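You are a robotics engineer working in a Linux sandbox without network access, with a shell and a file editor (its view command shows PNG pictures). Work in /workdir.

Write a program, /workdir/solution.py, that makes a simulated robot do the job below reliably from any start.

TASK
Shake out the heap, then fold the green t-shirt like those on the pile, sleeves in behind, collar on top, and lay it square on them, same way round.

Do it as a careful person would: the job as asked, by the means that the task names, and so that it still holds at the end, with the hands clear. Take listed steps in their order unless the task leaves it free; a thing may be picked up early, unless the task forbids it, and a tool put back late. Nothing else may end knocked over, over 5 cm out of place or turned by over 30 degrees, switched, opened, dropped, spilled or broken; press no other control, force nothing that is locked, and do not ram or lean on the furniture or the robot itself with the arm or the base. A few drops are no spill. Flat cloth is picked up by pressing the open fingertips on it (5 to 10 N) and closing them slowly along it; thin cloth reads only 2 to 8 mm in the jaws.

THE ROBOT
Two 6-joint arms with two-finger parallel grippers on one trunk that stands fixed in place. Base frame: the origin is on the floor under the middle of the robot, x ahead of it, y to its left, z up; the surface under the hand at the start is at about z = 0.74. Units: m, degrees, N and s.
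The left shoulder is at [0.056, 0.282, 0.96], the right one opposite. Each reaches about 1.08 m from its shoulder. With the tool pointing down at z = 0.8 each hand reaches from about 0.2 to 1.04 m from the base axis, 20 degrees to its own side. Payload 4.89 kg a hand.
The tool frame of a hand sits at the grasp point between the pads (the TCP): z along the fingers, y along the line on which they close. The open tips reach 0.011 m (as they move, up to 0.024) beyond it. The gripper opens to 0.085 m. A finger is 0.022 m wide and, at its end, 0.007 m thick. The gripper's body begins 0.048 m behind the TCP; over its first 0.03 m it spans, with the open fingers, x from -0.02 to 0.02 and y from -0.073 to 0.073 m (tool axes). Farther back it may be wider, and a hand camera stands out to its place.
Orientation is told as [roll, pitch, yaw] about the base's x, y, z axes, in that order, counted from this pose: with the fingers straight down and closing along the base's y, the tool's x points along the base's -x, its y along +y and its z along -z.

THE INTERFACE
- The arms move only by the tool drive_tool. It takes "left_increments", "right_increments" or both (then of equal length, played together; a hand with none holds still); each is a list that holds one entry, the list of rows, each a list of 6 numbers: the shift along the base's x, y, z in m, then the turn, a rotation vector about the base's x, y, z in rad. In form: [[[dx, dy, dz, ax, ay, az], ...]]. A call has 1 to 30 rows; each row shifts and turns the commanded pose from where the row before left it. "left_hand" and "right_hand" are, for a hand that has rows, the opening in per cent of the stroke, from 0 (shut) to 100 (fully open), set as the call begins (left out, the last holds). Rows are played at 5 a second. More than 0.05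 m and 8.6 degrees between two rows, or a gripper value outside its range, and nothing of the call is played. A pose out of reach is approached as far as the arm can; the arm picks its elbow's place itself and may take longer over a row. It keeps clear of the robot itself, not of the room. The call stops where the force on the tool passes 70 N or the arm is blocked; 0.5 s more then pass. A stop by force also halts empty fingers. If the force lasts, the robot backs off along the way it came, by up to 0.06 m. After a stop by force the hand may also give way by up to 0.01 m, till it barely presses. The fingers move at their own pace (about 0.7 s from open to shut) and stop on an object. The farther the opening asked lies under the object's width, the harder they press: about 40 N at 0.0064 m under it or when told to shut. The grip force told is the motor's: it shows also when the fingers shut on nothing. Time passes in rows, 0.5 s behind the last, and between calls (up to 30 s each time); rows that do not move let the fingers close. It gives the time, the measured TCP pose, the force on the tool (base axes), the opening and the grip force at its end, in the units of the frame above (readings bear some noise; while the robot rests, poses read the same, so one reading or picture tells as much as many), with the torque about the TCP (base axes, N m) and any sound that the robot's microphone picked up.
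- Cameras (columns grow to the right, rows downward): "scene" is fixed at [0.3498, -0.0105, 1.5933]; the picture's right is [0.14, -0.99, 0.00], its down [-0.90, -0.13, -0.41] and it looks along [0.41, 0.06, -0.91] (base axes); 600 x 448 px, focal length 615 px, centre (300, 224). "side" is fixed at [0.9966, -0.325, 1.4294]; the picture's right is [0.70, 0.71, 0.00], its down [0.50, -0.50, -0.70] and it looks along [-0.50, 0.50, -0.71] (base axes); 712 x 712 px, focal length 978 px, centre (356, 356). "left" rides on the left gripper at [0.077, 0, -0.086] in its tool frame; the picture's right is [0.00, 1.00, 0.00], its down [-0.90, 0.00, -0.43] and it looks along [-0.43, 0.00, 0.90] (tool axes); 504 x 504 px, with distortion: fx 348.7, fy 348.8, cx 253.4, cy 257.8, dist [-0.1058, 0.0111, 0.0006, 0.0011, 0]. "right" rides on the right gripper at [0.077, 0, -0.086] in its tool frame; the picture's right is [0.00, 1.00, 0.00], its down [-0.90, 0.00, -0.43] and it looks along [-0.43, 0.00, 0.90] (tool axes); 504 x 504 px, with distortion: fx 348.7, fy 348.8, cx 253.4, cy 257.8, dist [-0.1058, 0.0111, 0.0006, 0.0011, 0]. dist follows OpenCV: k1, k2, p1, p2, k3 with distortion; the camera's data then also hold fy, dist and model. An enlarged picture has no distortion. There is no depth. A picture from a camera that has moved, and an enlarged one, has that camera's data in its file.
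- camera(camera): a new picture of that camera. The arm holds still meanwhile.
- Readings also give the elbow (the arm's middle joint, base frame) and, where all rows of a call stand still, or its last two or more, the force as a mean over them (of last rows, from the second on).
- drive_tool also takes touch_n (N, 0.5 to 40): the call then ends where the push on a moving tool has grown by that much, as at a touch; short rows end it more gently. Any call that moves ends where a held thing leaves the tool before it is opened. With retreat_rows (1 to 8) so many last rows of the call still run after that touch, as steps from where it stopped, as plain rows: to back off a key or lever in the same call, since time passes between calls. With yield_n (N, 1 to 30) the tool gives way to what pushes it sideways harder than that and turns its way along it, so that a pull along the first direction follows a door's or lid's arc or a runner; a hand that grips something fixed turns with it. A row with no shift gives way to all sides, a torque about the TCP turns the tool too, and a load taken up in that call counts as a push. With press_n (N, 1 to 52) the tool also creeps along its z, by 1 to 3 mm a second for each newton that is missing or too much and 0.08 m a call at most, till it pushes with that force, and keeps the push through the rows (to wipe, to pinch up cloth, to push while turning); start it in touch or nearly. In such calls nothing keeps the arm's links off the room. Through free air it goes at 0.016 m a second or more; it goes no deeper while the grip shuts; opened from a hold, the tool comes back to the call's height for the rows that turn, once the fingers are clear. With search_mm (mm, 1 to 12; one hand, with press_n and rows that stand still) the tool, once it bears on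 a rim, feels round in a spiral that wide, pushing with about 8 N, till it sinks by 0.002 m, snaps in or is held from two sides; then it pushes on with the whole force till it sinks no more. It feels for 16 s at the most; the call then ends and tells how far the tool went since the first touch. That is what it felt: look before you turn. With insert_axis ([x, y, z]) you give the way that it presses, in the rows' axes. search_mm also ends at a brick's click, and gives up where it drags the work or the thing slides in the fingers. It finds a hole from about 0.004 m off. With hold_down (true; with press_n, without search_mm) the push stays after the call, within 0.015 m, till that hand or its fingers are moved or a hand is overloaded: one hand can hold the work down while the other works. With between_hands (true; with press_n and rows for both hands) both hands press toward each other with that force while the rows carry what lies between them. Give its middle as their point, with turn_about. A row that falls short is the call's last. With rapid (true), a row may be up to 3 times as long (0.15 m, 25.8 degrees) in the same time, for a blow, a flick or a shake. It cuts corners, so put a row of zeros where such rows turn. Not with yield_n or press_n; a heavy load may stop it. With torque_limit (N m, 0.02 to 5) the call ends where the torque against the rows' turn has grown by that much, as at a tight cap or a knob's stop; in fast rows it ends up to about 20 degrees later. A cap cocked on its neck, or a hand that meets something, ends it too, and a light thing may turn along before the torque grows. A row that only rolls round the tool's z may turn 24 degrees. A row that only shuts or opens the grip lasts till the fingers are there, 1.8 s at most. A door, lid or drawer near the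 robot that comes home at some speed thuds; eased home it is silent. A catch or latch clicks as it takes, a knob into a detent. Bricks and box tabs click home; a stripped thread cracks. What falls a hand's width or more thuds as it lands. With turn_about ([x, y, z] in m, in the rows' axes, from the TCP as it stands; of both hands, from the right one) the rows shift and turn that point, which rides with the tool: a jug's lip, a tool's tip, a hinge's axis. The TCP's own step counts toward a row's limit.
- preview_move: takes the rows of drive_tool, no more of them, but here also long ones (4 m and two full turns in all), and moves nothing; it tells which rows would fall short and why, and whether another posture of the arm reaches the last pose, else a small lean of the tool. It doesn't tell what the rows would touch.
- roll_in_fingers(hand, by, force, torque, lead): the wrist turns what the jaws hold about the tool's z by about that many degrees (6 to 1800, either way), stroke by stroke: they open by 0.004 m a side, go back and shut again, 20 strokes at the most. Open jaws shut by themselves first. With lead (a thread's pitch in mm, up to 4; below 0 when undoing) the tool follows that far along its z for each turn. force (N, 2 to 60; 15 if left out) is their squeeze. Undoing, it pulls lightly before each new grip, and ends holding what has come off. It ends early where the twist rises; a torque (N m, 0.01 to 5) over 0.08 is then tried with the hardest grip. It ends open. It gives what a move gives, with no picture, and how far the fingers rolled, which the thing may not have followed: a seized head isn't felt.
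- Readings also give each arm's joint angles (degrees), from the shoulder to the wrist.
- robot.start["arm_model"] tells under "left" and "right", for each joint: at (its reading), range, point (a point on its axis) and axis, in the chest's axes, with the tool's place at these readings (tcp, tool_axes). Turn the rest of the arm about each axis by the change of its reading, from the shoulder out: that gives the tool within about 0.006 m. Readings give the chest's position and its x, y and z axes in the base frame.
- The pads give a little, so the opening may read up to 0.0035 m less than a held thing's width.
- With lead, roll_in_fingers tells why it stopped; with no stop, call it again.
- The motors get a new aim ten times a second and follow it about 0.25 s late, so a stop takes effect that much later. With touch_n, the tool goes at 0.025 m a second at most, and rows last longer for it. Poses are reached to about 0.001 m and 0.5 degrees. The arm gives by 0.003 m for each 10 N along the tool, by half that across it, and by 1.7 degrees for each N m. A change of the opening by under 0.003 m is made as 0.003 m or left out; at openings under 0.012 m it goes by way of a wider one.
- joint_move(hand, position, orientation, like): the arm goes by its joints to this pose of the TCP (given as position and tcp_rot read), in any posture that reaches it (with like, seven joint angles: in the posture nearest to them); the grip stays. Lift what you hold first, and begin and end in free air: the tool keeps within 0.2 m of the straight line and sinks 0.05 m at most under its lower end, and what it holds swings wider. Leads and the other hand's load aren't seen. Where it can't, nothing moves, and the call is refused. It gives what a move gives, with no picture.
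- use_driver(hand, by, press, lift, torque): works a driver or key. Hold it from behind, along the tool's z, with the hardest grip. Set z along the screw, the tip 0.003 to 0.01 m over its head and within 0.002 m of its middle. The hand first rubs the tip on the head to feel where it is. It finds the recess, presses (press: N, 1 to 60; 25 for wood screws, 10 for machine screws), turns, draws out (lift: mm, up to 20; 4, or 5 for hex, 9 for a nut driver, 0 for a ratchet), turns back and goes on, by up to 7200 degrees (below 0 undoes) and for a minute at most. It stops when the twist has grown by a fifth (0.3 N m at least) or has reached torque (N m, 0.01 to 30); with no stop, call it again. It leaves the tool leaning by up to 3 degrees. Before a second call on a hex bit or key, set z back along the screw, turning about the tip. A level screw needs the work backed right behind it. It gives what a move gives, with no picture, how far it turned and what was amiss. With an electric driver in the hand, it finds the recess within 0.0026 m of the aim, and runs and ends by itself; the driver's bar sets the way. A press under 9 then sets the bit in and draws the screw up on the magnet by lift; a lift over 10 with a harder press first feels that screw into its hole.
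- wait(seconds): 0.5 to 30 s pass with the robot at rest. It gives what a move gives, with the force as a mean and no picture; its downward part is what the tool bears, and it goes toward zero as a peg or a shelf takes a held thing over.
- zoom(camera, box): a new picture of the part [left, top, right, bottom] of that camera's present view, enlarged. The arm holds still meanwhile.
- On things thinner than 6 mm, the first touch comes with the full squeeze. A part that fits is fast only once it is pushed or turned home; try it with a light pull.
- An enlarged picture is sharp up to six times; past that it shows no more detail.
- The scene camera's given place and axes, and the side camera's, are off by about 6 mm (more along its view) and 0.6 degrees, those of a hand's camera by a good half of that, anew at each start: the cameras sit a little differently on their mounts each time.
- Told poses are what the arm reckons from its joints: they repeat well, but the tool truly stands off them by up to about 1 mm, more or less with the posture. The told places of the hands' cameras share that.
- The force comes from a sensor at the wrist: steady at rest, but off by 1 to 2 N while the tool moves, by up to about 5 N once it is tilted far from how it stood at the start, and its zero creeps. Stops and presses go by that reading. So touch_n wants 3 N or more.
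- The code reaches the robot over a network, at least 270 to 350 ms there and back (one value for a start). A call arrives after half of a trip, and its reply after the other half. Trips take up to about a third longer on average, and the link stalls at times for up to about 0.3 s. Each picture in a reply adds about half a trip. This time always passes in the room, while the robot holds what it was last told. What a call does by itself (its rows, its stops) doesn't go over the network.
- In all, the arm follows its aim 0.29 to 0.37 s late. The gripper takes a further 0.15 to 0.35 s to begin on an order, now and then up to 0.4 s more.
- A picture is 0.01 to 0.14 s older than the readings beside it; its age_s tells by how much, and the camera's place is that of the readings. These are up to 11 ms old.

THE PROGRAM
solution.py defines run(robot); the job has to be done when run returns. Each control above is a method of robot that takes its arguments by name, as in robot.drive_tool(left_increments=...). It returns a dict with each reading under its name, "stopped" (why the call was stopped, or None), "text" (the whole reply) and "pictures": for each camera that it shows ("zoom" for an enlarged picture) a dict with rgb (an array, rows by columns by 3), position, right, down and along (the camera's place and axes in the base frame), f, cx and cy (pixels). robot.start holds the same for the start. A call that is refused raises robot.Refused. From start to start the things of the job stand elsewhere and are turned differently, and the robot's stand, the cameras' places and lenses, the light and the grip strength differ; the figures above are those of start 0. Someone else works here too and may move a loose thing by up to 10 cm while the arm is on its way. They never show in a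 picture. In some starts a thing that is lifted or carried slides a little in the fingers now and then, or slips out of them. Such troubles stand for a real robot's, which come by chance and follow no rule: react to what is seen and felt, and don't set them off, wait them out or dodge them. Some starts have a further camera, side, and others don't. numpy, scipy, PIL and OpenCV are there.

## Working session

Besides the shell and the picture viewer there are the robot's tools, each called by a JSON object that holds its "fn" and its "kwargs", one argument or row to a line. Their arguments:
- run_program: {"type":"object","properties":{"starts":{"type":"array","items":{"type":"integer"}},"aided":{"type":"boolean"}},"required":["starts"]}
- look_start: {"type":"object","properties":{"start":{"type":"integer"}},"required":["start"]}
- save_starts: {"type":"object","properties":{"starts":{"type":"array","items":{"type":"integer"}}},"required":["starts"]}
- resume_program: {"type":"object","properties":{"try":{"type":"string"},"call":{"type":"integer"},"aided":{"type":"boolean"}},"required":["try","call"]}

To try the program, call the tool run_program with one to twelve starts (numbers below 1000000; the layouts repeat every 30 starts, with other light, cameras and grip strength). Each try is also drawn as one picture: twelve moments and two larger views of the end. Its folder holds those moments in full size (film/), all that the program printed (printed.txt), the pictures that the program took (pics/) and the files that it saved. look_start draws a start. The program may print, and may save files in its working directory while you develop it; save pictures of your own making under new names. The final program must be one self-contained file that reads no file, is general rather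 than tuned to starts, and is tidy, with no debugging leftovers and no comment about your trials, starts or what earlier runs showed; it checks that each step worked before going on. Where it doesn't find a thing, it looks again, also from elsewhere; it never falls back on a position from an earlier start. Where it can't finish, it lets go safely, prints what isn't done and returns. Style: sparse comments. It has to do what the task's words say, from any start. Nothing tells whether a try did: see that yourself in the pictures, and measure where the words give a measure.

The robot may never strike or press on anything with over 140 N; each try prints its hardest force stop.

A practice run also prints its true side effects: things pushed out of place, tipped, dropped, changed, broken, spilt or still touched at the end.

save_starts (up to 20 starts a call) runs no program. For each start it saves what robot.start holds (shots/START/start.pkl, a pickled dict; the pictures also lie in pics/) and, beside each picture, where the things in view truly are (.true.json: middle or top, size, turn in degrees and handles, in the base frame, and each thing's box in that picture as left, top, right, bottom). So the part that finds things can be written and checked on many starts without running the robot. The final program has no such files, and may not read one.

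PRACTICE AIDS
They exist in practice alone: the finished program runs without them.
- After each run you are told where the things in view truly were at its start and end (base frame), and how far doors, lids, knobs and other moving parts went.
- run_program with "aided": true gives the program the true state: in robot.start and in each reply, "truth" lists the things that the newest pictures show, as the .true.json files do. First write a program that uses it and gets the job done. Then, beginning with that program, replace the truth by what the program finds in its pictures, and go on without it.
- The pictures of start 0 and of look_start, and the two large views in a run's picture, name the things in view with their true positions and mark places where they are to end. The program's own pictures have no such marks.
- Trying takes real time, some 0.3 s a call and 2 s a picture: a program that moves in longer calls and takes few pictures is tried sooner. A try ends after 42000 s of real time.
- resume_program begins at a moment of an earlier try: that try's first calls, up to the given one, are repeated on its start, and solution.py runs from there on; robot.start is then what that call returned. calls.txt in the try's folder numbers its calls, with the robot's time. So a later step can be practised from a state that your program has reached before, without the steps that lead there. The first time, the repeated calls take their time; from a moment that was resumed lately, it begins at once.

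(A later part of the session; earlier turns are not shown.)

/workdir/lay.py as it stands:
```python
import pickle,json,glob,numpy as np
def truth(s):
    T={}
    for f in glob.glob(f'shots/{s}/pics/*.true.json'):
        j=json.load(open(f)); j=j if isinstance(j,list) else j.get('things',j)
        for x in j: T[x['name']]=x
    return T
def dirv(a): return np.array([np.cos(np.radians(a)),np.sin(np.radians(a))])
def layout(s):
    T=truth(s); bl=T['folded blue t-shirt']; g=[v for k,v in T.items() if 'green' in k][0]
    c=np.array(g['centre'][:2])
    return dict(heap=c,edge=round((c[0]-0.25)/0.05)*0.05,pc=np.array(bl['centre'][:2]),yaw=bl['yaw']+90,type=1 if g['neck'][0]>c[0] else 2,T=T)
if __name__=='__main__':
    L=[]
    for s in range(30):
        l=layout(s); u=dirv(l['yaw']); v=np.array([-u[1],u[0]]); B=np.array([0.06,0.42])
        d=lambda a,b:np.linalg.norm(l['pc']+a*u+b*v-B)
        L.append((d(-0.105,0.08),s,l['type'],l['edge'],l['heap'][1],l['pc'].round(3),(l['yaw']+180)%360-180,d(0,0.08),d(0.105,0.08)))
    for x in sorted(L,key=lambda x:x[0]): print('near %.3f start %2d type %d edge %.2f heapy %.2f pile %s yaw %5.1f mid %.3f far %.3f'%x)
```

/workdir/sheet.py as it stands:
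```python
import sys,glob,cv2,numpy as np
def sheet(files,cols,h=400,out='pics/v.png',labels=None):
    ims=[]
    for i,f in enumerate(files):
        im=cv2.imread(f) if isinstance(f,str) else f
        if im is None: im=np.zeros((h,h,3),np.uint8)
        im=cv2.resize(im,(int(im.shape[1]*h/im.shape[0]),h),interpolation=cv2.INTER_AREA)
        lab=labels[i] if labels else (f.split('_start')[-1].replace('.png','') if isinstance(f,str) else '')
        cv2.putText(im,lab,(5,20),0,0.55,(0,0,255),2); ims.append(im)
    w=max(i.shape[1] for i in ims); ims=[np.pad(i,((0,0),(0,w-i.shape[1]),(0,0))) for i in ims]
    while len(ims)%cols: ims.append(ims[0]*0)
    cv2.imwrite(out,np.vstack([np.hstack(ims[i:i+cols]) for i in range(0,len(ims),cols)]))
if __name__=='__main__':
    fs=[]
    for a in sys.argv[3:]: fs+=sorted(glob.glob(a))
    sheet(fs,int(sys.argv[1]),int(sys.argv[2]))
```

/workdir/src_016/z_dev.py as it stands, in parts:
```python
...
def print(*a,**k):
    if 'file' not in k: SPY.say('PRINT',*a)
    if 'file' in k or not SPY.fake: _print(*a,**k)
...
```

```bash
cd /workdir && export OMP_NUM_THREADS=1 && python3 meas.py '016_*' square_up_right 5; grep -hE "FLAW|^pile|Traceback" runs/016_*/log.txt | cut -c1-220; grep -h "feel_pile n=22" runs/016_*/log.txt | cut -c1-40,100-260
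```

```text
 60 far -12 near -5 left -4 right +2 | L 212 W 187 | widths 186 180 168 159 | top 0.832 open 0.26 neck [ 95 -10] corners [(-106, 75), (-105, -78), (89, -93), (84, 88)]
 62 far +1 near -7 left +10 right -3 | L 223 W 196 | widths 195 189 172 160 | top 0.831 open 0.27 neck [94  5] corners [(-110, 68), (-89, -88), (105, -88), (97, 87)]
 62 far +2 near -8 left -8 right -4 | L 223 W 177 | widths 171 174 168 160 | top 0.832 open 0.25 neck [94  1] corners [(-110, 70), (-91, -86), (101, -87), (97, 75)]
 64 far -5 near -8 left +1 right +4 | L 216 W 194 | widths 190 183 171 154 | top 0.834 open 0.25 neck [93 -1] corners [(-104, 78), (-101, -72), (80, -100), (85, 95)]
 64 far -6 near -8 left -7 right -8 | L 215 W 174 | widths 171 170 165 155 | top 0.835 open 0.24 neck [93 -3] corners [(-103, 79), (-101, -72), (86, -83), (96, 85)]
 66 far -7 near -8 left -8 right +20 | L 214 W 201 | widths 193 192 175 172 | top 0.828 open 0.27 neck [ 97 -21] corners [(-102, -88), (87, -111), (92, 89), (-95, 85)]
 66 far -3 near -9 left -10 right +4 | L 217 W 183 | widths 174 182 170 174 | top 0.828 open 0.26 neck [ 97 -16] corners [(-101, -89), (92, -94), (90, 86), (-96, 85)]
 67 far +5 near -21 left +3 right -0 | L 213 W 192 | widths 187 181 165 148 | top 0.835 open 0.25 neck [98 -3] corners [(-99, 73), (-90, -85), (96, -95), (98, 103)]
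 67 far +6 near -22 left -9 right -5 | L 213 W 175 | widths 173 167 163 148 | top 0.837 open 0.25 neck [96 -8] corners [(-97, 75), (-90, -85), (95, -92), (101, 84)]
 69 far -3 near -0 left +20 right -17 | L 226 W 192 | widths 189 183 174 159 | top 0.831 open 0.26 neck [95 16] corners [(-113, 85), (-106, -69), (90, -81), (77, 111)]
 69 far -2 near -1 left +6 right -19 | L 226 W 176 | widths 174 175 169 159 | top 0.832 open 0.26 neck [95 12] corners [(-112, 86), (-106, -70), (90, -81), (85, 97)]
 71 far -9 near -3 left +9 right +3 | L 217 W 201 | widths 200 192 179 166 | top 0.832 open 0.26 neck [95  3] corners [(-104, 86), (-95, -79), (86, -99), (84, 99)]
 71 far -8 near -3 left -1 right -4 | L 218 W 184 | widths 181 180 174 167 | top 0.836 open 0.25 neck [94  5] corners [(-104, 87), (-94, -80), (92, -80), (90, 81)]
 76 far -12 near -8 left +8 right -10 | L 209 W 187 | widths 184 184 171 161 | top 0.835 open 0.24 neck [89  8] corners [(-103, 79), (-99, -83), (102, -67), (81, 96)]
 76 far -10 near -9 left -5 right -12 | L 210 W 172 | widths 168 172 166 161 | top 0.836 open 0.24 neck [89  6] corners [(-102, 80), (-99, -83), (102, -67), (93, 75)]
 77 far +1 near -1 left +1 right +10 | L 229 W 200 | widths 198 192 173 166 | top 0.839 open 0.26 neck [114  -1] corners [(-105, 76), (-90, -91), (96, -93), (60, 99)]
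 77 far +0 near -0 left -4 right +1 | L 229 W 186 | widths 181 181 170 166 | top 0.840 open 0.25 neck [114  -1] corners [(-106, 77), (-88, -93), (100, -77), (60, 94)]
 81 far -5 near -7 left -9 right -0 | L 217 W 180 | widths 179 173 164 151 | top 0.833 open 0.25 neck [94  4] corners [(-105, 70), (-101, -81), (103, -89), (83, 89)]
FLAW None size [-7.  6.] edges [-4.  3. -3.  3.]
pile [ 0.60776538 -0.26705063] 12.748485824819149 0.7806066385643792 0.1732212027645038 0.20751951718955963 edge 0.4620000000000003 top 0.7843000670157644 shift [0. 0. 0.]
FLAW None size [ 0. -6.] edges [ 5. -4. -4. -2.]
pile [ 0.61818351 -0.39208489] 19.5109306225561 0.7824966365429739 0.1728437728731136 0.20772415894307408 edge 0.4660000000000003 top 0.7842001675392322 shift [0. 0. 0.]
FLAW None size [-4. -9.] edges [ 1. -5. -5. -4.]
pile [ 0.65126211 -0.33108023] 5.364337636737726 0.7876603099361235 0.17275189393965762 0.20726590706886772 edge 0.4620000000000003 top 0.7854003015705566 shift [-0.0005964   0.00107783  0.        ]
FLAW None size [-1.  2.] edges [ 4. -3. -5.  5.]
pile [ 0.37564499 -0.37951959] -9.477457679785338 0.780849657064554 0.1729543939715666 0.20814485341215458 edge 0.2120000000000001 top 0.7830000670157643 shift [0.00016323 0.00347142 0.        ]
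FLAW None size [-4. -0.] edges [  8.  -1. -12.   1.]
pile [ 0.59749316 -0.33436837] 5.871179479262074 0.7720160020409166 0.17218735132203225 0.20744657125931212 edge 0.4680000000000003 top 0.7826001675392321 shift [0. 0. 0.]
FLAW None size [ 4. -2.] edges [ 5.  5. -0. -7.]
pile [ 0.60992828 -0.28464811] 15.41755402727469 0.7829662429557821 0.172117374247243 0.2073446338820267 edge 0.4600000000000003 top 0.785100335078005 shift [0. 0. 0.]
FLAW None size [-1.  2.] edges [ 2. -0. -4.  2.]
pile [ 0.74758563 -0.14023827] 6.155836171520171 0.7866760201022692 0.1725892749591929 0.2073009530678443 edge 0.5960000000000004 top 0.785400435600248 shift [ 0.00524507 -0.00289952  0.        ]
pile [ 0.65958734 -0.38190552] 6.837322015951681 0.7846162784468924 0.17121193063603796 0.20651349560636068 edge 0.5060000000000003 top None shift [0. 0. 0.]
FLAW None size [-10.  -9.] edges [-4. -2. -6. -6.]
pile [ 0.75113473 -0.15854545] 9.446679420752313 0.7833952312625916 0.1736151965764686 0.2083374122940362 edge 0.5980000000000004 top 0.7846002680622406 shift [0.00219956 0.00076291 0.        ]
FLAW None size [5. 3.] edges [10.  3. -5. -0.]
pile [ 0.69019287 -0.30522465] 6.05379231516776 0.7851914861345991 0.17241447253217476 0.20721785618621705 edge 0.5520000000000004 top 0.7852 shift [0.00369099 0.00562736 0.        ]
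pile [ 0.71230422 -0.24327351] 0.07451857598044001 0.7795178411876262 0.17381500000000016 0.2075233455536557 edge 0.5540000000000004 top None shift [0. 0. 0.]
FLAW None size [-4. -2.] edges [ 1. -4. -5.  3.]
pile [ 0.7082775  -0.17226156] 3.0956415789871823 0.7841703708764334 0.1729901099578321 0.20731150767031287 edge 0.5520000000000004 top 0.7855000335079076 shift [ 0.00184964 -0.00092808  0.        ]
75 stack.feel_pile n=22 t=165.2 r=5214 |0.608, -0.267, 0.784, 0, 0, 103] F[0.6, -0.1, 1.2] op63.2 STOP stopped in row 14 (right hand): the force on the tool changed by as much as was asked; the command
79 stack.feel_pile n=22 t=168.1 r=4952 |.619, -0.392, 0.784, 0, 0, 109] F[0.7, -0.4, 0.8] op63.1 STOP stopped in row 15 (right hand): the force on the tool changed by as much as was asked; the commande
62 stack.feel_pile n=22 t=130.9 r=4038 |0.651, -0.331, 0.785, 0, 0, 95] F[0.4, -0.4, 0.4] op63.3 STOP stopped in row 17 (right hand): the force on the tool changed by as much as was asked; the commande
66 stack.feel_pile n=22 t=136.7 r=4072 |0.376, -0.379, 0.783, 0, 0, 81] F[0.8, -0.2, 1.4] op63.2 STOP stopped in row 15 (right hand): the force on the tool changed by as much as was asked; the commande
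229 stack.feel_pile n=22 t=515.2 r=105120.376, -0.379, 0.783, 0, 0, 80] F[0.3, -0.5, 2.2] op63.6 STOP stopped in row 14 (right hand): the force on the tool changed by as much as was asked; the commande
62 stack.feel_pile n=22 t=126.4 r=3982 |0.598, -0.334, 0.783, 0, 0, 96] F[-0.3, -0.2, 1.9] op63.3 STOP stopped in row 11 (right hand): the force on the tool changed by as much as was asked; the command
103 stack.feel_pile n=22 t=227.6 r=6309 [0.61, -0.284, 0.785, 0, 0, 105] F[-0.3, -1.0, 0.2] op62.8 STOP stopped in row 15 (right hand): the force on the tool changed by as much as was asked; the comman
64 stack.feel_pile n=22 t=137.6 r=4314 |8, -0.141, 0.785, 0, 0, 96] F[-0.2, -0.2, 0.4] op63.2 STOP stopped in row 16 (right hand): the force on the tool changed by as much as was asked; the commanded p
62 stack.feel_pile n=22 t=129.3 r=4034 |66, -0.381, 0.785, 0, 0, 97] F[-0.1, 0.7, 0.4] op63.3 STOP stopped in row 16 (right hand): the force on the tool changed by as much as was asked; the commanded p
64 stack.feel_pile n=22 t=142.0 r=4261 |51, -0.159, 0.785, 0, 0, 100] F[-0.2, 0.6, 1.5] op63.3 STOP stopped in row 15 (right hand): the force on the tool changed by as much as was asked; the commanded 
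75 stack.feel_pile n=22 t=160.1 r=4617 |69, -0.305, 0.785, 0, 0, 96] F[0.1, -0.5, 0.2] op63.2 STOP stopped in row 15 (right hand): the force on the tool changed by as much as was asked; the commanded p
79 stack.feel_pile n=22 t=166.3 r=4977 |0.709, -0.172, 0.786, 0, 0, 93] F[0.2, 0.0, -0.1] op63.3 STOP stopped in row 14 (right hand): the force on the tool changed by as much as was asked; the commande
```

View /workdir/pics/v.png

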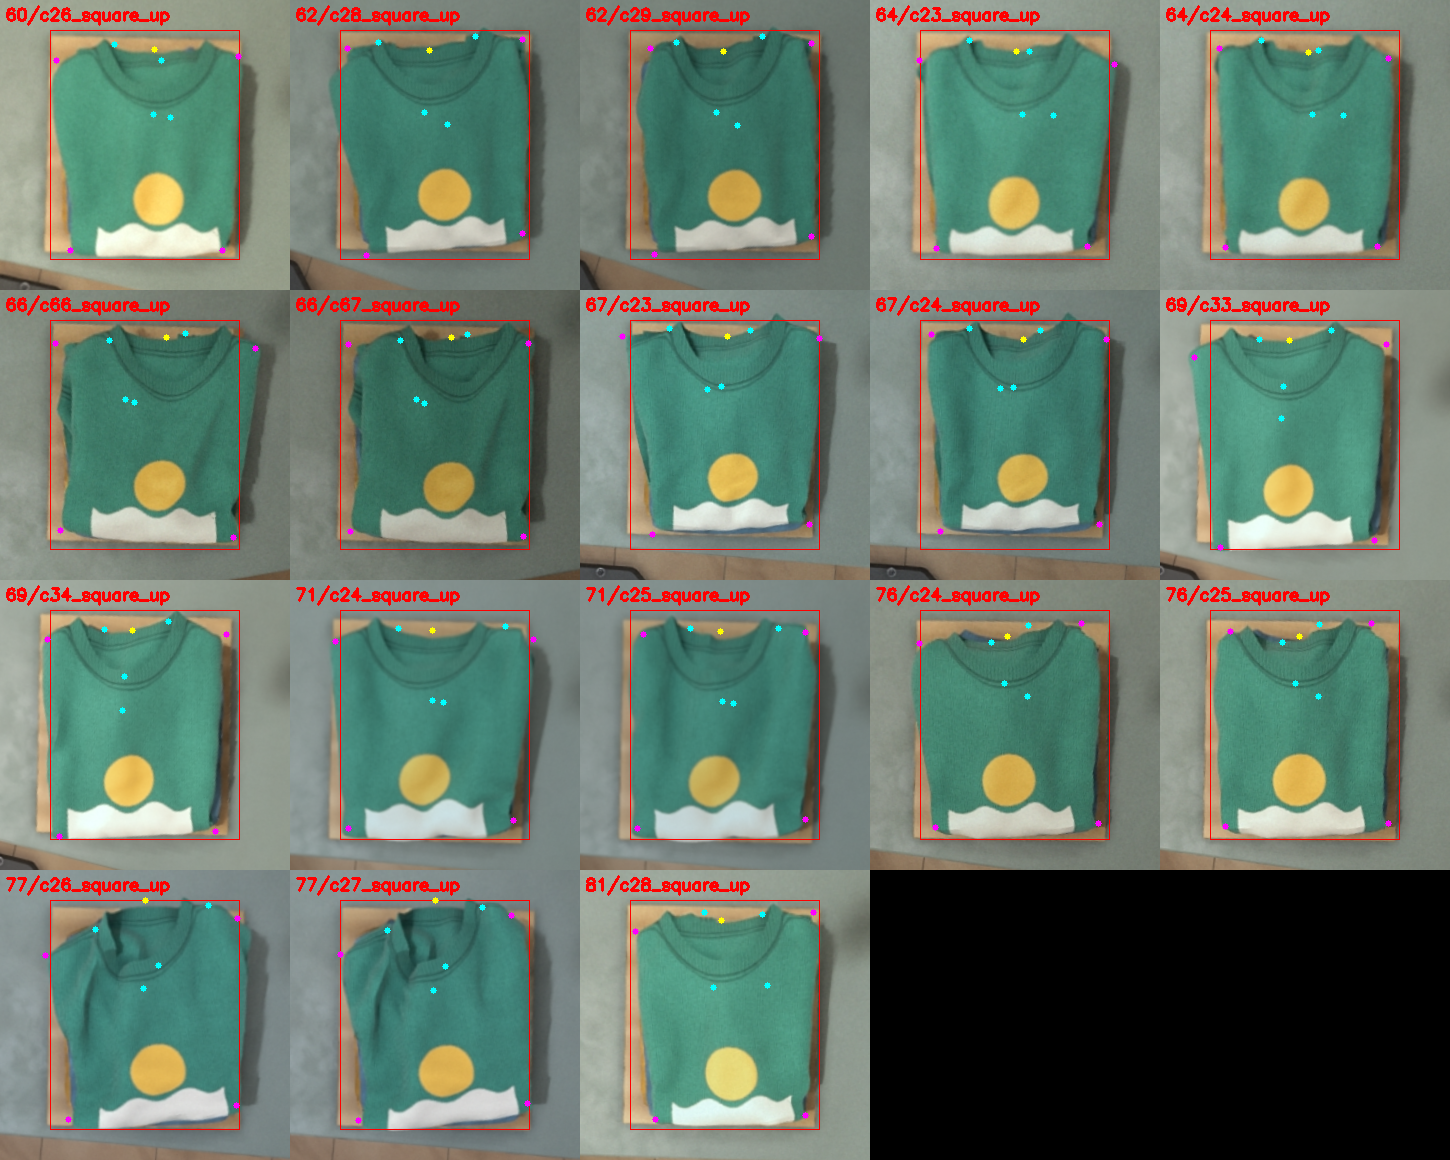

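```bash
cd /workdir && export OMP_NUM_THREADS=1 && cat tv.py | head -30; grep -v "^      own" runs/016_start77/log.txt | cut -c1-210 | sed -n '30,100p'; python3 tv.py '016_start77' flat_left,half_left,strip_left 4
```

```text
"""tv.py RUN TAG [cols] : rectified top views centred on the green cloth"""
import sys,glob,cv2,numpy as np
from vis import *
from sheet import sheet
def view(f,z=0.746,half=0.31,res=0.0016):
    c=loadc(f); t=top(c,z,0.1,1.4,-0.8,0.9,0.004).astype(float)
    m=((t[...,1]-t[...,0])/(t[...,1]+t[...,0]+8)>0.16)&(t[...,1]>1.03*t[...,2])
    n,lab,st,cen=cv2.connectedComponentsWithStats(m.astype(np.uint8))
    if n<2: x,y=0.7,0.2
    else:
        k=1+np.argmax(st[1:,4]); x=1.4-(st[k,1]+st[k,3]/2)*0.004; y=0.9-(st[k,0]+st[k,2]/2)*0.004
    return grid(top(c,z,x-half,x+half,y-half,y+half,res),x+half,y+half,res,0.1)
if __name__=='__main__':
    fs=[]
    for tag in sys.argv[2].split(','): fs+=glob.glob(f'runs/{sys.argv[1]}/c*_{tag}.png')
    fs.sort(key=lambda f:(int(f.split('_start')[1].split('/')[0]),f))
    half=float(sys.argv[4]) if len(sys.argv)>4 else 0.31; z=float(sys.argv[5]) if len(sys.argv)>5 else 0.746
    px=int(sys.argv[6]) if len(sys.argv)>6 else 380
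    sheet([view(f,z,half,2*half/px) for f in fs],int(sys.argv[3]),px,labels=[f.split('_start')[1][:-4] for f in fs])
29 shake_out.pinch n=1 t=56.2 r=1804 | [1.013, 0.285, 0.748, 14, -3, -11] F[-2.0, 0.1, 6.6] op3.9 | [0.569, 0.368, 0.748, -20, 27, -52] F[0.1, -1.3, 7.0] op3.1 
30 shake_out.carry n=12 t=59.5 r=2077 | [0.641, 0.311, 1.116, 1, -1, 80] F[0.6, -0.4, -0.4] op3.6 | [0.562, -0.134, 1.116, -1, 1, 38] F[-0.4, 0.5, -0.1] op2.9 
31 shake_out.stretch n=6 t=61.8 r=2244 | [0.646, 0.334, 1.116, 1, -1, 80] F[-0.6, -2.6, -0.1] op3.6 | [0.557, -0.159, 1.116, -1, 1, 38] F[0.2, 1.8, -0.6] op2.9 STOP stopped in row 4 (right hand): the force on t
32 shake_out.carry n=13 t=65.3 r=2488 | [0.602, 0.314, 1.09, 0, 0, 90] F[0.3, -0.2, -0.4] op3.6 | [0.602, -0.136, 1.09, 0, 0, 48] F[-0.3, -0.1, -0.4] op2.9 
33 shake_out.carry n=10 t=68.3 r=2710 | [0.912, 0.313, 0.765, 0, 0, 90] F[0.2, -0.1, -0.1] op3.6 | [0.912, -0.138, 0.764, 0, 0, 49] F[0.0, -0.2, -0.2] op2.9 
34 shake_out.let_go n=6 t=71.3 r=2841 | [0.913, 0.313, 0.934, 0, 0, 90] F[0.0, -0.1, -0.1] op45.2 | [0.912, -0.138, 0.933, 6, 2, 48] F[0.0, -0.4, 0.3] op45.5 
35 find_shirt n=7 t=74.5 r=2854 | [0.697, 0.136, 1.196, -2, -6, 0] F[-0.2, 0.4, 0.8] op85.3 | [0.5, -0.33, 1.049, 0, 0, 0] F[0.0, -0.3, 0.3] op45.5 
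36 cam c11_lay_left 
37 spread.pinch n=4 t=77.7 r=2870 | [0.622, 0.217, 0.845, 0, 0, 4] F[0.5, 0.6, 0.0] op34.1 | [0.64, -0.065, 0.844, 0, 0, 3] F[-0.4, -0.2, -0.2] op34.3 
38 cam c12_pinch_left 
39 cam c13_pinch_right 
40 spread.pinch n=4 t=81.4 r=2950 | [0.623, 0.219, 0.751, 0, 0, 3] F[0.2, 0.0, 0.1] op34.1 | [0.64, -0.065, 0.753, 0, 0, 3] F[-0.1, -0.4, 0.1] op34.3 
41 spread.pinch n=3 t=82.9 r=3042 | [0.624, 0.218, 0.743, 0, 0, 3] F[-0.6, -0.4, 9.9] op34.3 | [0.64, -0.064, 0.743, 0, 0, 3] F[-1.5, -0.8, 5.3] op34.3 
42 spread.pinch n=5 t=84.8 r=3166 | [0.625, 0.205, 0.744, 0, 0, 3] F[0.1, 2.1, 8.0] op2.3 | [0.64, -0.052, 0.745, 0, 0, 3] F[0.7, -1.7, 6.0] op2.9 
43 spread.carry n=12 t=88.1 r=3324 | [0.757, 0.146, 1.188, 35, 0, 0] F[-0.4, -0.6, 0.7] op2.3 | [0.756, -0.11, 1.187, 35, 0, 0] F[0.0, -2.5, 0.0] op2.9 
44 spread.carry n=13 t=91.7 r=3460 | [0.576, 0.146, 0.756, 25, 0, -1] F[-0.4, -0.3, 1.1] op2.3 | [0.576, -0.111, 0.756, 25, 0, 0] F[0.4, -1.1, 0.9] op2.9 
45 spread.let_go n=5 t=95.0 r=3538 | [0.565, 0.146, 0.903, 25, 0, -1] F[-0.4, -0.4, 1.0] op40.3 | [0.565, -0.111, 0.903, 25, 0, 0] F[-0.2, -1.1, 0.6] op40.8 
46 find_shirt n=3 t=98.1 r=3549 | [0.681, 0.09, 1.202, 1, -9, 0] F[-0.3, 0.8, 0.5] op85.3 | [0.499, -0.33, 1.051, 0, 0, 0] F[-0.1, 0.2, -0.1] op40.8 
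47 cam c14_flat_left 
48 fold_side.pinch n=5 t=101.0 r=3560 | [0.974, 0.105, 0.845, 17, -2, 0] F[-0.3, -0.1, 1.0] op36.4 | [0.576, 0.101, 0.842, 0, 0, 1] F[-0.6, -0.3, 0.0] op35.6 
49 cam c15_pinch_left 
50 cam c16_pinch_right 
51 fold_side.pinch n=4 t=103.9 r=3592 | [0.976, 0.105, 0.754, 17, 0, 0] F[-0.1, 0.1, 1.0] op36.4 | [0.578, 0.101, 0.751, 0, 0, 0] F[-0.3, -0.1, 0.4] op35.6 
52 fold_side.pinch n=3 t=105.4 r=3649 | [0.977, 0.105, 0.746, 17, 0, 0] F[-0.4, 0.1, 1.6] op36.9 | [0.578, 0.101, 0.743, 0, 0, 0] F[-1.0, -0.9, 6.5] op35.9 
53 fold_side.pinch n=1 t=111.3 r=3873 | [0.978, 0.105, 0.747, 17, 0, 0] F[-1.0, 0.2, 7.5] op3.9 | [0.577, 0.101, 0.744, 0, 0, 0] F[0.5, 0.9, 6.9] op2.1 
54 fold_side.carry n=13 t=115.0 r=3963 | [0.978, 0.108, 0.754, 24, -29, 0] F[-0.7, 2.0, 3.3] op3.6 | [0.577, 0.105, 0.753, 0, -21, 0] F[0.8, -1.9, -2.3] op2.1 
55 fold_side.let_go n=5 t=117.6 r=4010 | [0.964, 0.124, 0.901, 25, -29, 0] F[-0.7, 2.6, 2.8] op27.6 | [0.577, 0.116, 0.906, -1, -20, 0] F[1.0, -1.7, -2.5] op28.1 
56 find_shirt n=5 t=120.3 r=4016 | [0.68, 0.092, 1.204, 1, -9, 0] F[-0.1, 0.6, 0.8] op85.3 | [0.5, -0.33, 1.05, 0, 0, 0] F[-0.3, -0.5, -0.3] op28.1 
57 cam c17_half_left 
58 fold_side.pinch n=4 t=124.2 r=4026 | [0.976, -0.044, 0.849, 36, -5, -6] F[-0.7, 0.2, 1.8] op35.9 | [0.586, -0.05, 0.844, 3, 0, 1] F[0.0, -0.3, 0.0] op35.9 
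59 cam c18_pinch_left 
60 cam c19_pinch_right 
61 fold_side.pinch n=4 t=127.0 r=4046 | [0.978, -0.045, 0.758, 37, -4, -6] F[-0.4, 0.1, 1.6] op35.9 | [0.586, -0.05, 0.752, 4, 0, 1] F[-0.1, -0.7, 0.4] op35.9 
62 fold_side.pinch n=3 t=128.5 r=4075 | [0.978, -0.044, 0.752, 37, -4, -7] F[-0.3, -0.1, 2.0] op35.9 | [0.588, -0.05, 0.744, 4, 0, 1] F[-2.3, -1.1, 8.4] op36.4 
63 fold_side.pinch n=1 t=134.4 r=4297 | [0.982, -0.045, 0.751, 38, -4, -6] F[-1.6, 0.3, 7.8] op2.9 | [0.588, -0.05, 0.745, 4, 0, 1] F[0.6, -1.1, 6.6] op5.2 
64 fold_side.carry n=13 t=138.0 r=4427 | [0.983, -0.047, 0.755, 44, -1, -7] F[-0.4, 1.2, 5.8] op2.9 | [0.588, -0.053, 0.754, 4, 25, 1] F[-1.1, 0.3, 2.1] op3.1 
65 fold_side.let_go n=5 t=140.7 r=4554 | [0.958, -0.046, 0.897, 43, -2, -7] F[0.1, -0.2, 1.2] op28.1 | [0.586, -0.069, 0.905, 4, 25, 0] F[-0.6, 0.4, 1.7] op28.3 
66 find_shirt n=4 t=143.3 r=4564 | [0.675, 0.075, 1.206, 2, -10, 0] F[-0.5, 0.9, 0.9] op85.3 | [0.501, -0.329, 1.051, 0, 0, 0] F[-0.2, -0.1, 0.1] op28.3 
67 cam c20_strip_left 
68 stack.locate_pile n=4 t=147.1 r=4577 | [0.499, 0.42, 1.051, 0, 0, 0] F[0.0, 0.1, 0.0] op85.3 | [0.718, -0.312, 1.088, -8, 0, 0] F[-0.1, -0.2, -0.5] op85.3 
69 cam c21_locate_pile_right 
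70 stack.locate_pile n=6 t=149.9 r=4586 | [0.499, 0.42, 1.05, 0, 0, 0] F[0.2, -0.3, 0.3] op85.3 | [0.687, -0.342, 1.068, 0, 8, -90] F[-0.2, -0.1, 0.3] op85.3 
71 cam c22_locate_pile_right 
72 stack.locate_pile n=13 t=154.1 r=4598 | [0.501, 0.42, 1.05, 0, 0, 0] F[-0.1, -0.4, 0.3] op85.3 | [0.687, -0.28, 1.068, 0, -8, 90] F[0.2, -1.1, -1.0] op85.3 
73 cam c23_locate_pile_right 
74 stack.feel_pile n=3 t=156.3 r=4605 | [0.501, 0.42, 1.05, 0, 0, 0] F[0.0, -0.1, 0.2] op85.3 | [0.69, -0.305, 0.816, 0, 0, 96] F[-0.2, 0.1, 0.5] op63.2 
75 stack.feel_pile n=22 t=160.1 r=4617 | [0.501, 0.42, 1.05, 0, 0, 0] F[0.3, 0.0, 0.0] op85.3 | [0.69, -0.305, 0.785, 0, 0, 96] F[0.1, -0.5, 0.2] op63.2 STOP stopped in row 15 (right hand): the force on the too
76 stack.feel_pile n=2 t=161.4 r=4625 | [0.501, 0.42, 1.05, 0, 0, 0] F[0.0, -0.5, -0.1] op85.3 | [0.69, -0.305, 0.935, 0, 0, 96] F[-0.3, -0.6, -0.4] op63.2 
77 stack.pinch n=7 t=163.9 r=4632 | [0.794, 0.092, 0.849, 0, -17, -89] F[-0.3, 1.7, 0.8] op60.3 | [0.798, -0.029, 0.849, -1, 16, 92] F[-1.1, 0.0, 1.1] op60.3 
78 cam c24_pinch_left 
79 cam c25_pinch_right 
80 stack.pinch n=4 t=166.7 r=4659 | [0.795, 0.09, 0.759, 1, -17, -89] F[-0.5, 1.6, 1.8] op60.3 | [0.798, -0.029, 0.759, 0, 16, 92] F[-1.0, 0.4, 1.6] op60.3 
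81 stack.pinch n=3 t=168.2 r=4712 | [0.795, 0.089, 0.752, 1, -17, -89] F[-0.6, 1.6, 1.8] op60.3 | [0.797, -0.029, 0.752, 0, 16, 92] F[-0.7, 0.1, 1.7] op60.3 
82 stack.pinch n=1 t=174.2 r=4982 | [0.796, 0.087, 0.747, 1, -17, -89] F[-1.6, 1.7, 6.8] op3.9 | [0.797, -0.026, 0.75, 0, 17, 92] F[-2.2, 0.0, 8.5] op7.3 
83 stack.pinch n=6 t=176.7 r=5147 | [0.793, 0.089, 0.755, 1, -16, -89] F[-0.5, 1.3, 1.4] op68.9 | [0.797, -0.026, 0.75, -1, 18, 92] F[-2.2, 0.2, 9.5] op7.3 
84 stack.pinch n=3 t=178.2 r=5220 | [0.795, 0.09, 0.749, 1, -16, -89] F[-0.6, 1.4, 1.6] op68.9 | [0.797, -0.026, 0.75, -1, 18, 92] F[-1.8, -0.3, 9.0] op7.3 
85 stack.pinch n=1 t=182.3 r=5424 | [0.796, 0.088, 0.747, 1, -16, -89] F[-1.8, 1.4, 8.4] op3.9 | [0.797, -0.026, 0.75, -1, 18, 92] F[-1.7, -0.1, 8.7] op7.3 
86 stack.carry n=15 t=186.4 r=5581 | [0.817, -0.234, 1.018, 30, -18, -83] F[-1.0, 1.3, 1.8] op3.6 | [0.829, -0.349, 1.019, 23, 20, 97] F[-0.3, -0.7, 1.4] op6.5 
87 stack.carry n=11 t=189.5 r=5716 | [0.604, -0.256, 0.817, 32, -15, -83] F[-0.9, 1.1, 2.7] op3.6 | [0.616, -0.37, 0.817, 28, 22, 97] F[-0.1, -0.5, 2.1] op6.5 
88 stack.let_go n=6 t=192.9 r=5794 | [0.583, -0.248, 0.969, 32, -15, -83] F[-0.8, 1.7, 2.5] op29.6 | [0.598, -0.385, 0.968, 28, 22, 97] F[-1.0, -1.0, 2.2] op30.4 
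89 square_up n=8 t=196.4 r=5803 | [0.5, 0.421, 1.051, 0, 0, 0] F[0.4, -0.2, -0.3] op29.6 | [0.721, -0.304, 1.116, -8, 0, 0] F[-0.3, -0.6, -0.6] op85.3 
90 cam c26_square_up_right 
91 square_up.pat n=7 t=199.5 r=5813 | [0.713, -0.16, 0.909, 1, -8, -84] F[-0.1, 0.4, 0.7] op63.7 | [0.742, -0.445, 0.91, -1, 8, 96] F[-0.4, 0.2, 0.7] op63.2 
92 square_up.pat n=8 t=202.8 r=5870 | [0.72, -0.218, 0.792, 1, -9, -84] F[-0.2, 1.1, 1.0] op63.7 | [0.737, -0.383, 0.792, -1, 8, 96] F[-0.2, -0.3, 0.6] op63.2 
93 square_up.pat n=5 t=204.8 r=5911 | [0.714, -0.159, 0.921, 1, -9, -84] F[-0.2, 0.8, 0.3] op63.7 | [0.743, -0.443, 0.921, 0, 8, 96] F[0.1, 0.1, 0.2] op63.2 
94 square_up n=7 t=207.9 r=5919 | [0.5, 0.42, 1.051, 0, 0, 0] F[-0.1, -0.3, 0.0] op63.7 | [0.721, -0.306, 1.115, -8, 0, 0] F[-0.4, 0.3, 0.0] op85.3 
95 cam c27_square_up_right 
FLAW None size [5. 3.] edges [10.  3. -5. -0.]
PRINT undone: None
pile [ 0.69019287 -0.30522465] 6.05379231516776 0.7851914861345991 0.17241447253217476 0.20721785618621705 edge 0.5520000000000004 top 0.7852 shift [0.00369099 0.00562736 0.        ]
96  n=3 t=211.1 r=5933 | [0.5, 0.419, 1.051, 0, 0, 0] F[-0.2, -0.2, 0.1] op63.7 | [0.49, -0.304, 0.93, 25, 0, 0] F[0.1, -1.7, 0.2] op85.3 
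```

View /workdir/pics/v.png

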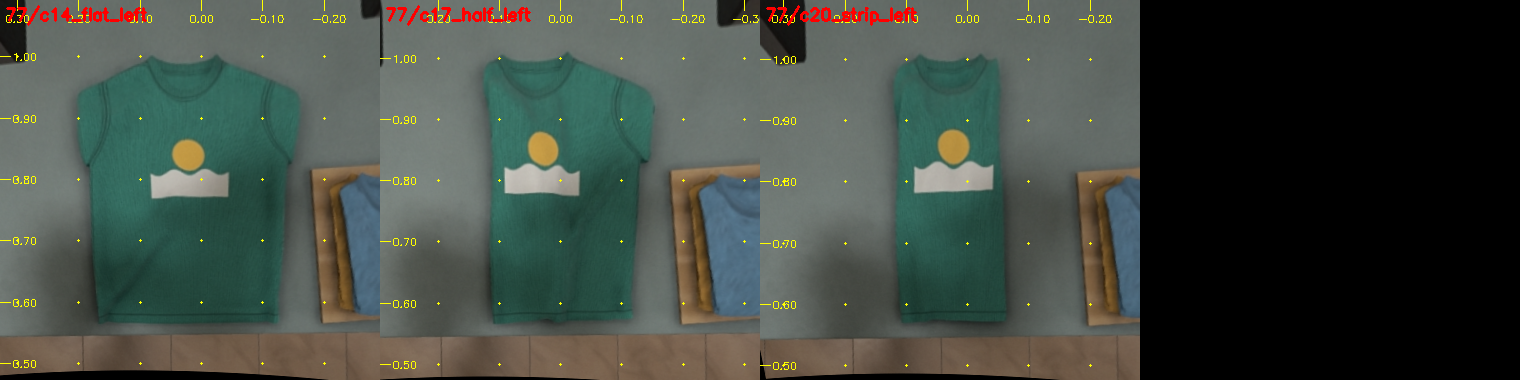

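```bash
cd /workdir && cat > t15.py <<'EOF'
import glob,re,sys
for f in sorted(sum([glob.glob(f'runs/{r}_start*/log.txt') for r in sys.argv[1:]],[])):
    out=[]
    for l in open(f):
        if re.match(r'\d+ stack\.(pinch n=1 |carry)',l):
            ops=re.findall(r'op([\d.]+)',l); P=re.findall(r'\| \[([^\]]*)\]',l)
            z=[p.split(',')[2].strip() for p in P]; y=[float(p.split(',')[1]) for p in P]
            out.append(('P z%s w%.0f '%(z,1e3*(y[0]-y[1])) if 'pinch' in l else 'c ')+'/'.join(ops))
    print(f[5:-8],' | '.join(out))
EOF
python3 t15.py 011 012 013 014 015 016
```

```text
011_start0 P z['0.75', '0.749'] w94 7.2/6.8 | c 6.8/6.5 | c 6.8/6.5 | c 6.8/6.5
012_start0 P z['0.75', '0.749'] w94 7.2/6.8 | c 7.2/6.8 | c 7.2/6.8
013_start15 P z['0.749', '0.749'] w109 7.6/7.2 | c 7.2/6.7 | c 7.2/6.7
013_start16 P z['0.748', '0.748'] w115 6.7/7.2 | c 6.5/6.7 | c 6.5/6.7
013_start19 P z['0.748', '0.748'] w107 6.8/6.8 | c 6.8/6.8 | c 6.5/6.8
013_start2 P z['0.749', '0.747'] w94 7.3/4.0 | P z['0.749', '0.748'] w96 7.3/4.5 | c 6.7/4.0 | c 6.7/4.0
013_start20 P z['0.748', '0.749'] w93 6.8/7.2 | c 6.8/6.4 | c 6.8/6.4
013_start26 P z['0.748', '0.748'] w104 6.1/7.1 | c 6.1/6.7 | c 5.7/6.7
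013_start28 P z['0.748', '0.749'] w106 5.9/6.7 | c 5.6/6.3 | c 5.6/6.3
013_start3 P z['0.749', '0.748'] w103 5.2/4.4 | P z['0.749', '0.748'] w104 5.2/6.8 | c 4.7/6.5 | c 4.7/6.0
013_start4 P z['0.749', '0.748'] w83 6.7/6.1 | c 6.4/5.2 | c 6.4/5.2
013_start6 P z['0.748', '0.749'] w119 7.2/7.6 | c 6.8/6.8 | c 6.8/6.8
013_start7 P z['0.749', '0.749'] w95 6.4/6.8 | c 6.0/6.4 | c 6.0/6.4
013_start9 P z['0.749', '0.748'] w103 6.5/7.2 | c 6.0/6.7 | c 6.0/6.7
014_start11 P z['0.746', '0.75'] w109 7.2/8.9 | c 6.5/7.6 | c 6.5/7.6
014_start13 P z['0.75', '0.749'] w112 7.6/6.9 | c 7.1/6.4 | c 7.1/6.4
014_start15 P z['0.749', '0.749'] w105 7.6/7.2 | c 6.7/7.2 | c 6.7/7.2 | P z['0.749', '0.749'] w96 6.5/7.2 | c 6.0/6.7 | c 6.0/6.7
014_start18 P z['0.749', '0.749'] w99 7.6/6.3 | c 6.7/6.3 | c 6.7/6.3
014_start23 P z['0.749', '0.748'] w97 6.7/6.7 | c 6.4/6.4 | c 6.4/6.4
014_start24 P z['0.749', '0.749'] w103 7.2/6.7 | c 6.5/6.7 | c 6.7/6.7
014_start25 P z['0.748', '0.749'] w107 7.1/8.4 | c 6.3/8.0 | c 6.3/8.0
014_start26 P z['0.749', '0.747'] w110 6.1/5.7 | c 6.1/5.7 | c 6.1/5.7
014_start27 P z['0.749', '0.748'] w101 7.2/7.2 | c 6.8/6.8 | c 6.8/6.8
014_start29 P z['0.748', '0.748'] w98 6.8/6.8 | c 6.5/6.5 | c 6.5/6.5
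014_start4 P z['0.748', '0.749'] w106 6.7/6.4 | c 6.4/6.1 | c 6.4/6.1
014_start5 P z['0.748', '0.749'] w106 6.8/4.4 | P z['0.748', '0.749'] w109 6.8/7.6 | c 6.4/7.6 | c 6.4/7.6
015_start31 P z['0.75', '0.747'] w101 7.5/4.5 | P z['0.75', '0.747'] w104 7.3/4.5 | c 6.7/4.5 | c 6.7/4.5
015_start33 P z['0.748', '0.748'] w113 5.9/7.9 | c 5.6/7.6 | c 5.6/7.6
015_start35 P z['0.749', '0.748'] w106 7.5/6.7 | c 6.4/6.7 | c 6.4/6.4
015_start38 P z['0.749', '0.747'] w99 6.8/7.1 | c 6.5/6.8 | c 6.5/6.8
015_start40 P z['0.748', '0.749'] w105 8.0/7.6 | c 7.1/7.1 | c 7.1/7.1
015_start42 P z['0.749', '0.749'] w103 8.3/7.7 | c 7.7/7.2 | c 7.7/7.2
015_start44 P z['0.75', '0.749'] w96 7.5/6.8 | c 6.8/6.5 | c 6.8/6.5
015_start49 P z['0.75', '0.749'] w100 6.6/6.6 | c 6.3/6.6 | c 6.3/6.3
015_start50 P z['0.749', '0.747'] w103 7.2/6.5 | c 6.7/6.5 | c 6.7/6.5
015_start52 P z['0.749', '0.749'] w104 6.8/7.6 | c 6.8/7.2 | c 6.8/7.2
015_start53 P z['0.749', '0.749'] w101 7.2/7.2 | c 6.7/6.7 | c 6.7/6.7
015_start54 P z['0.749', '0.749'] w102 6.4/7.3 | c 6.4/6.7 | c 6.4/6.7
016_start60 P z['0.749', '0.749'] w104 6.7/6.7 | c 6.5/6.7 | c 6.5/6.7
016_start62 P z['0.749', '0.749'] w107 6.5/7.2 | c 6.5/6.7 | c 6.5/6.7
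016_start64 P z['0.749', '0.749'] w100 7.0/6.7 | c 6.7/6.3 | c 6.7/6.3
016_start66 P z['0.748', '0.749'] w97 4.8/6.4 | P z['0.747', '0.749'] w98 7.2/6.4 | P z['0.749', '0.748'] w111 8.4/8.0 | c 8.0/7.2 | c 7.6/7.2
016_start67 P z['0.75', '0.747'] w107 6.9/6.4 | c 6.4/5.5 | c 6.4/5.5
016_start69 P z['0.749', '0.749'] w105 8.0/6.5 | c 7.3/6.0 | c 7.3/6.0
016_start71 P z['0.749', '0.749'] w111 7.6/6.4 | c 7.2/4.8 | c 6.8/4.8
016_start73 P z['0.749', '0.749'] w104 5.3/7.1
016_start76 P z['0.749', '0.748'] w104 8.0/7.6 | c 7.6/7.2 | c 7.6/7.2
016_start77 P z['0.747', '0.75'] w113 3.9/7.3 | P z['0.747', '0.75'] w114 3.9/7.3 | c 3.6/6.5 | c 3.6/6.5
016_start78 
016_start81 P z['0.749', '0.749'] w102 7.0/7.0 | c 6.7/6.3 | c 6.7/6.3
```

```bash
cd /workdir && export OMP_NUM_THREADS=1 && python3 sheet.py 4 400 'runs/016_start77/c2[45]_pinch*.png' 'runs/016_start77/c28*.png' 'runs/016_start76/c2[23]_pinch*.png' && ls runs/016_start77/film runs/016_start77/pics | head -60
```

```text
runs/016_start77/film:
00_0s.png
01_19s.png
02_32s.png
03_53s.png
04_65s.png
05_83s.png
06_95s.png
07_118s.png
08_134s.png
09_164s.png
10_186s.png
11_212s.png

runs/016_start77/pics:
000_left.json
000_left.png
000_right.json
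000_right.png
000_scene.json
000_scene.png
000_side.json
000_side.png
002_right.json
002_right.png
004_right.json
004_right.png
007_right.json
007_right.png
009_left.json
009_left.png
012_left.json
012_left.png
014_left.json
014_left.png
015_right.json
015_right.png
030_left.json
030_left.png
032_left.json
032_left.png
033_right.json
033_right.png
047_left.json
047_left.png
050_left.json
050_left.png
051_right.json
051_right.png
062_left.json
062_left.png
065_left.json
065_left.png
066_right.json
066_right.png
075_left.json
075_left.png
078_left.json
078_left.png
079_right.json
```

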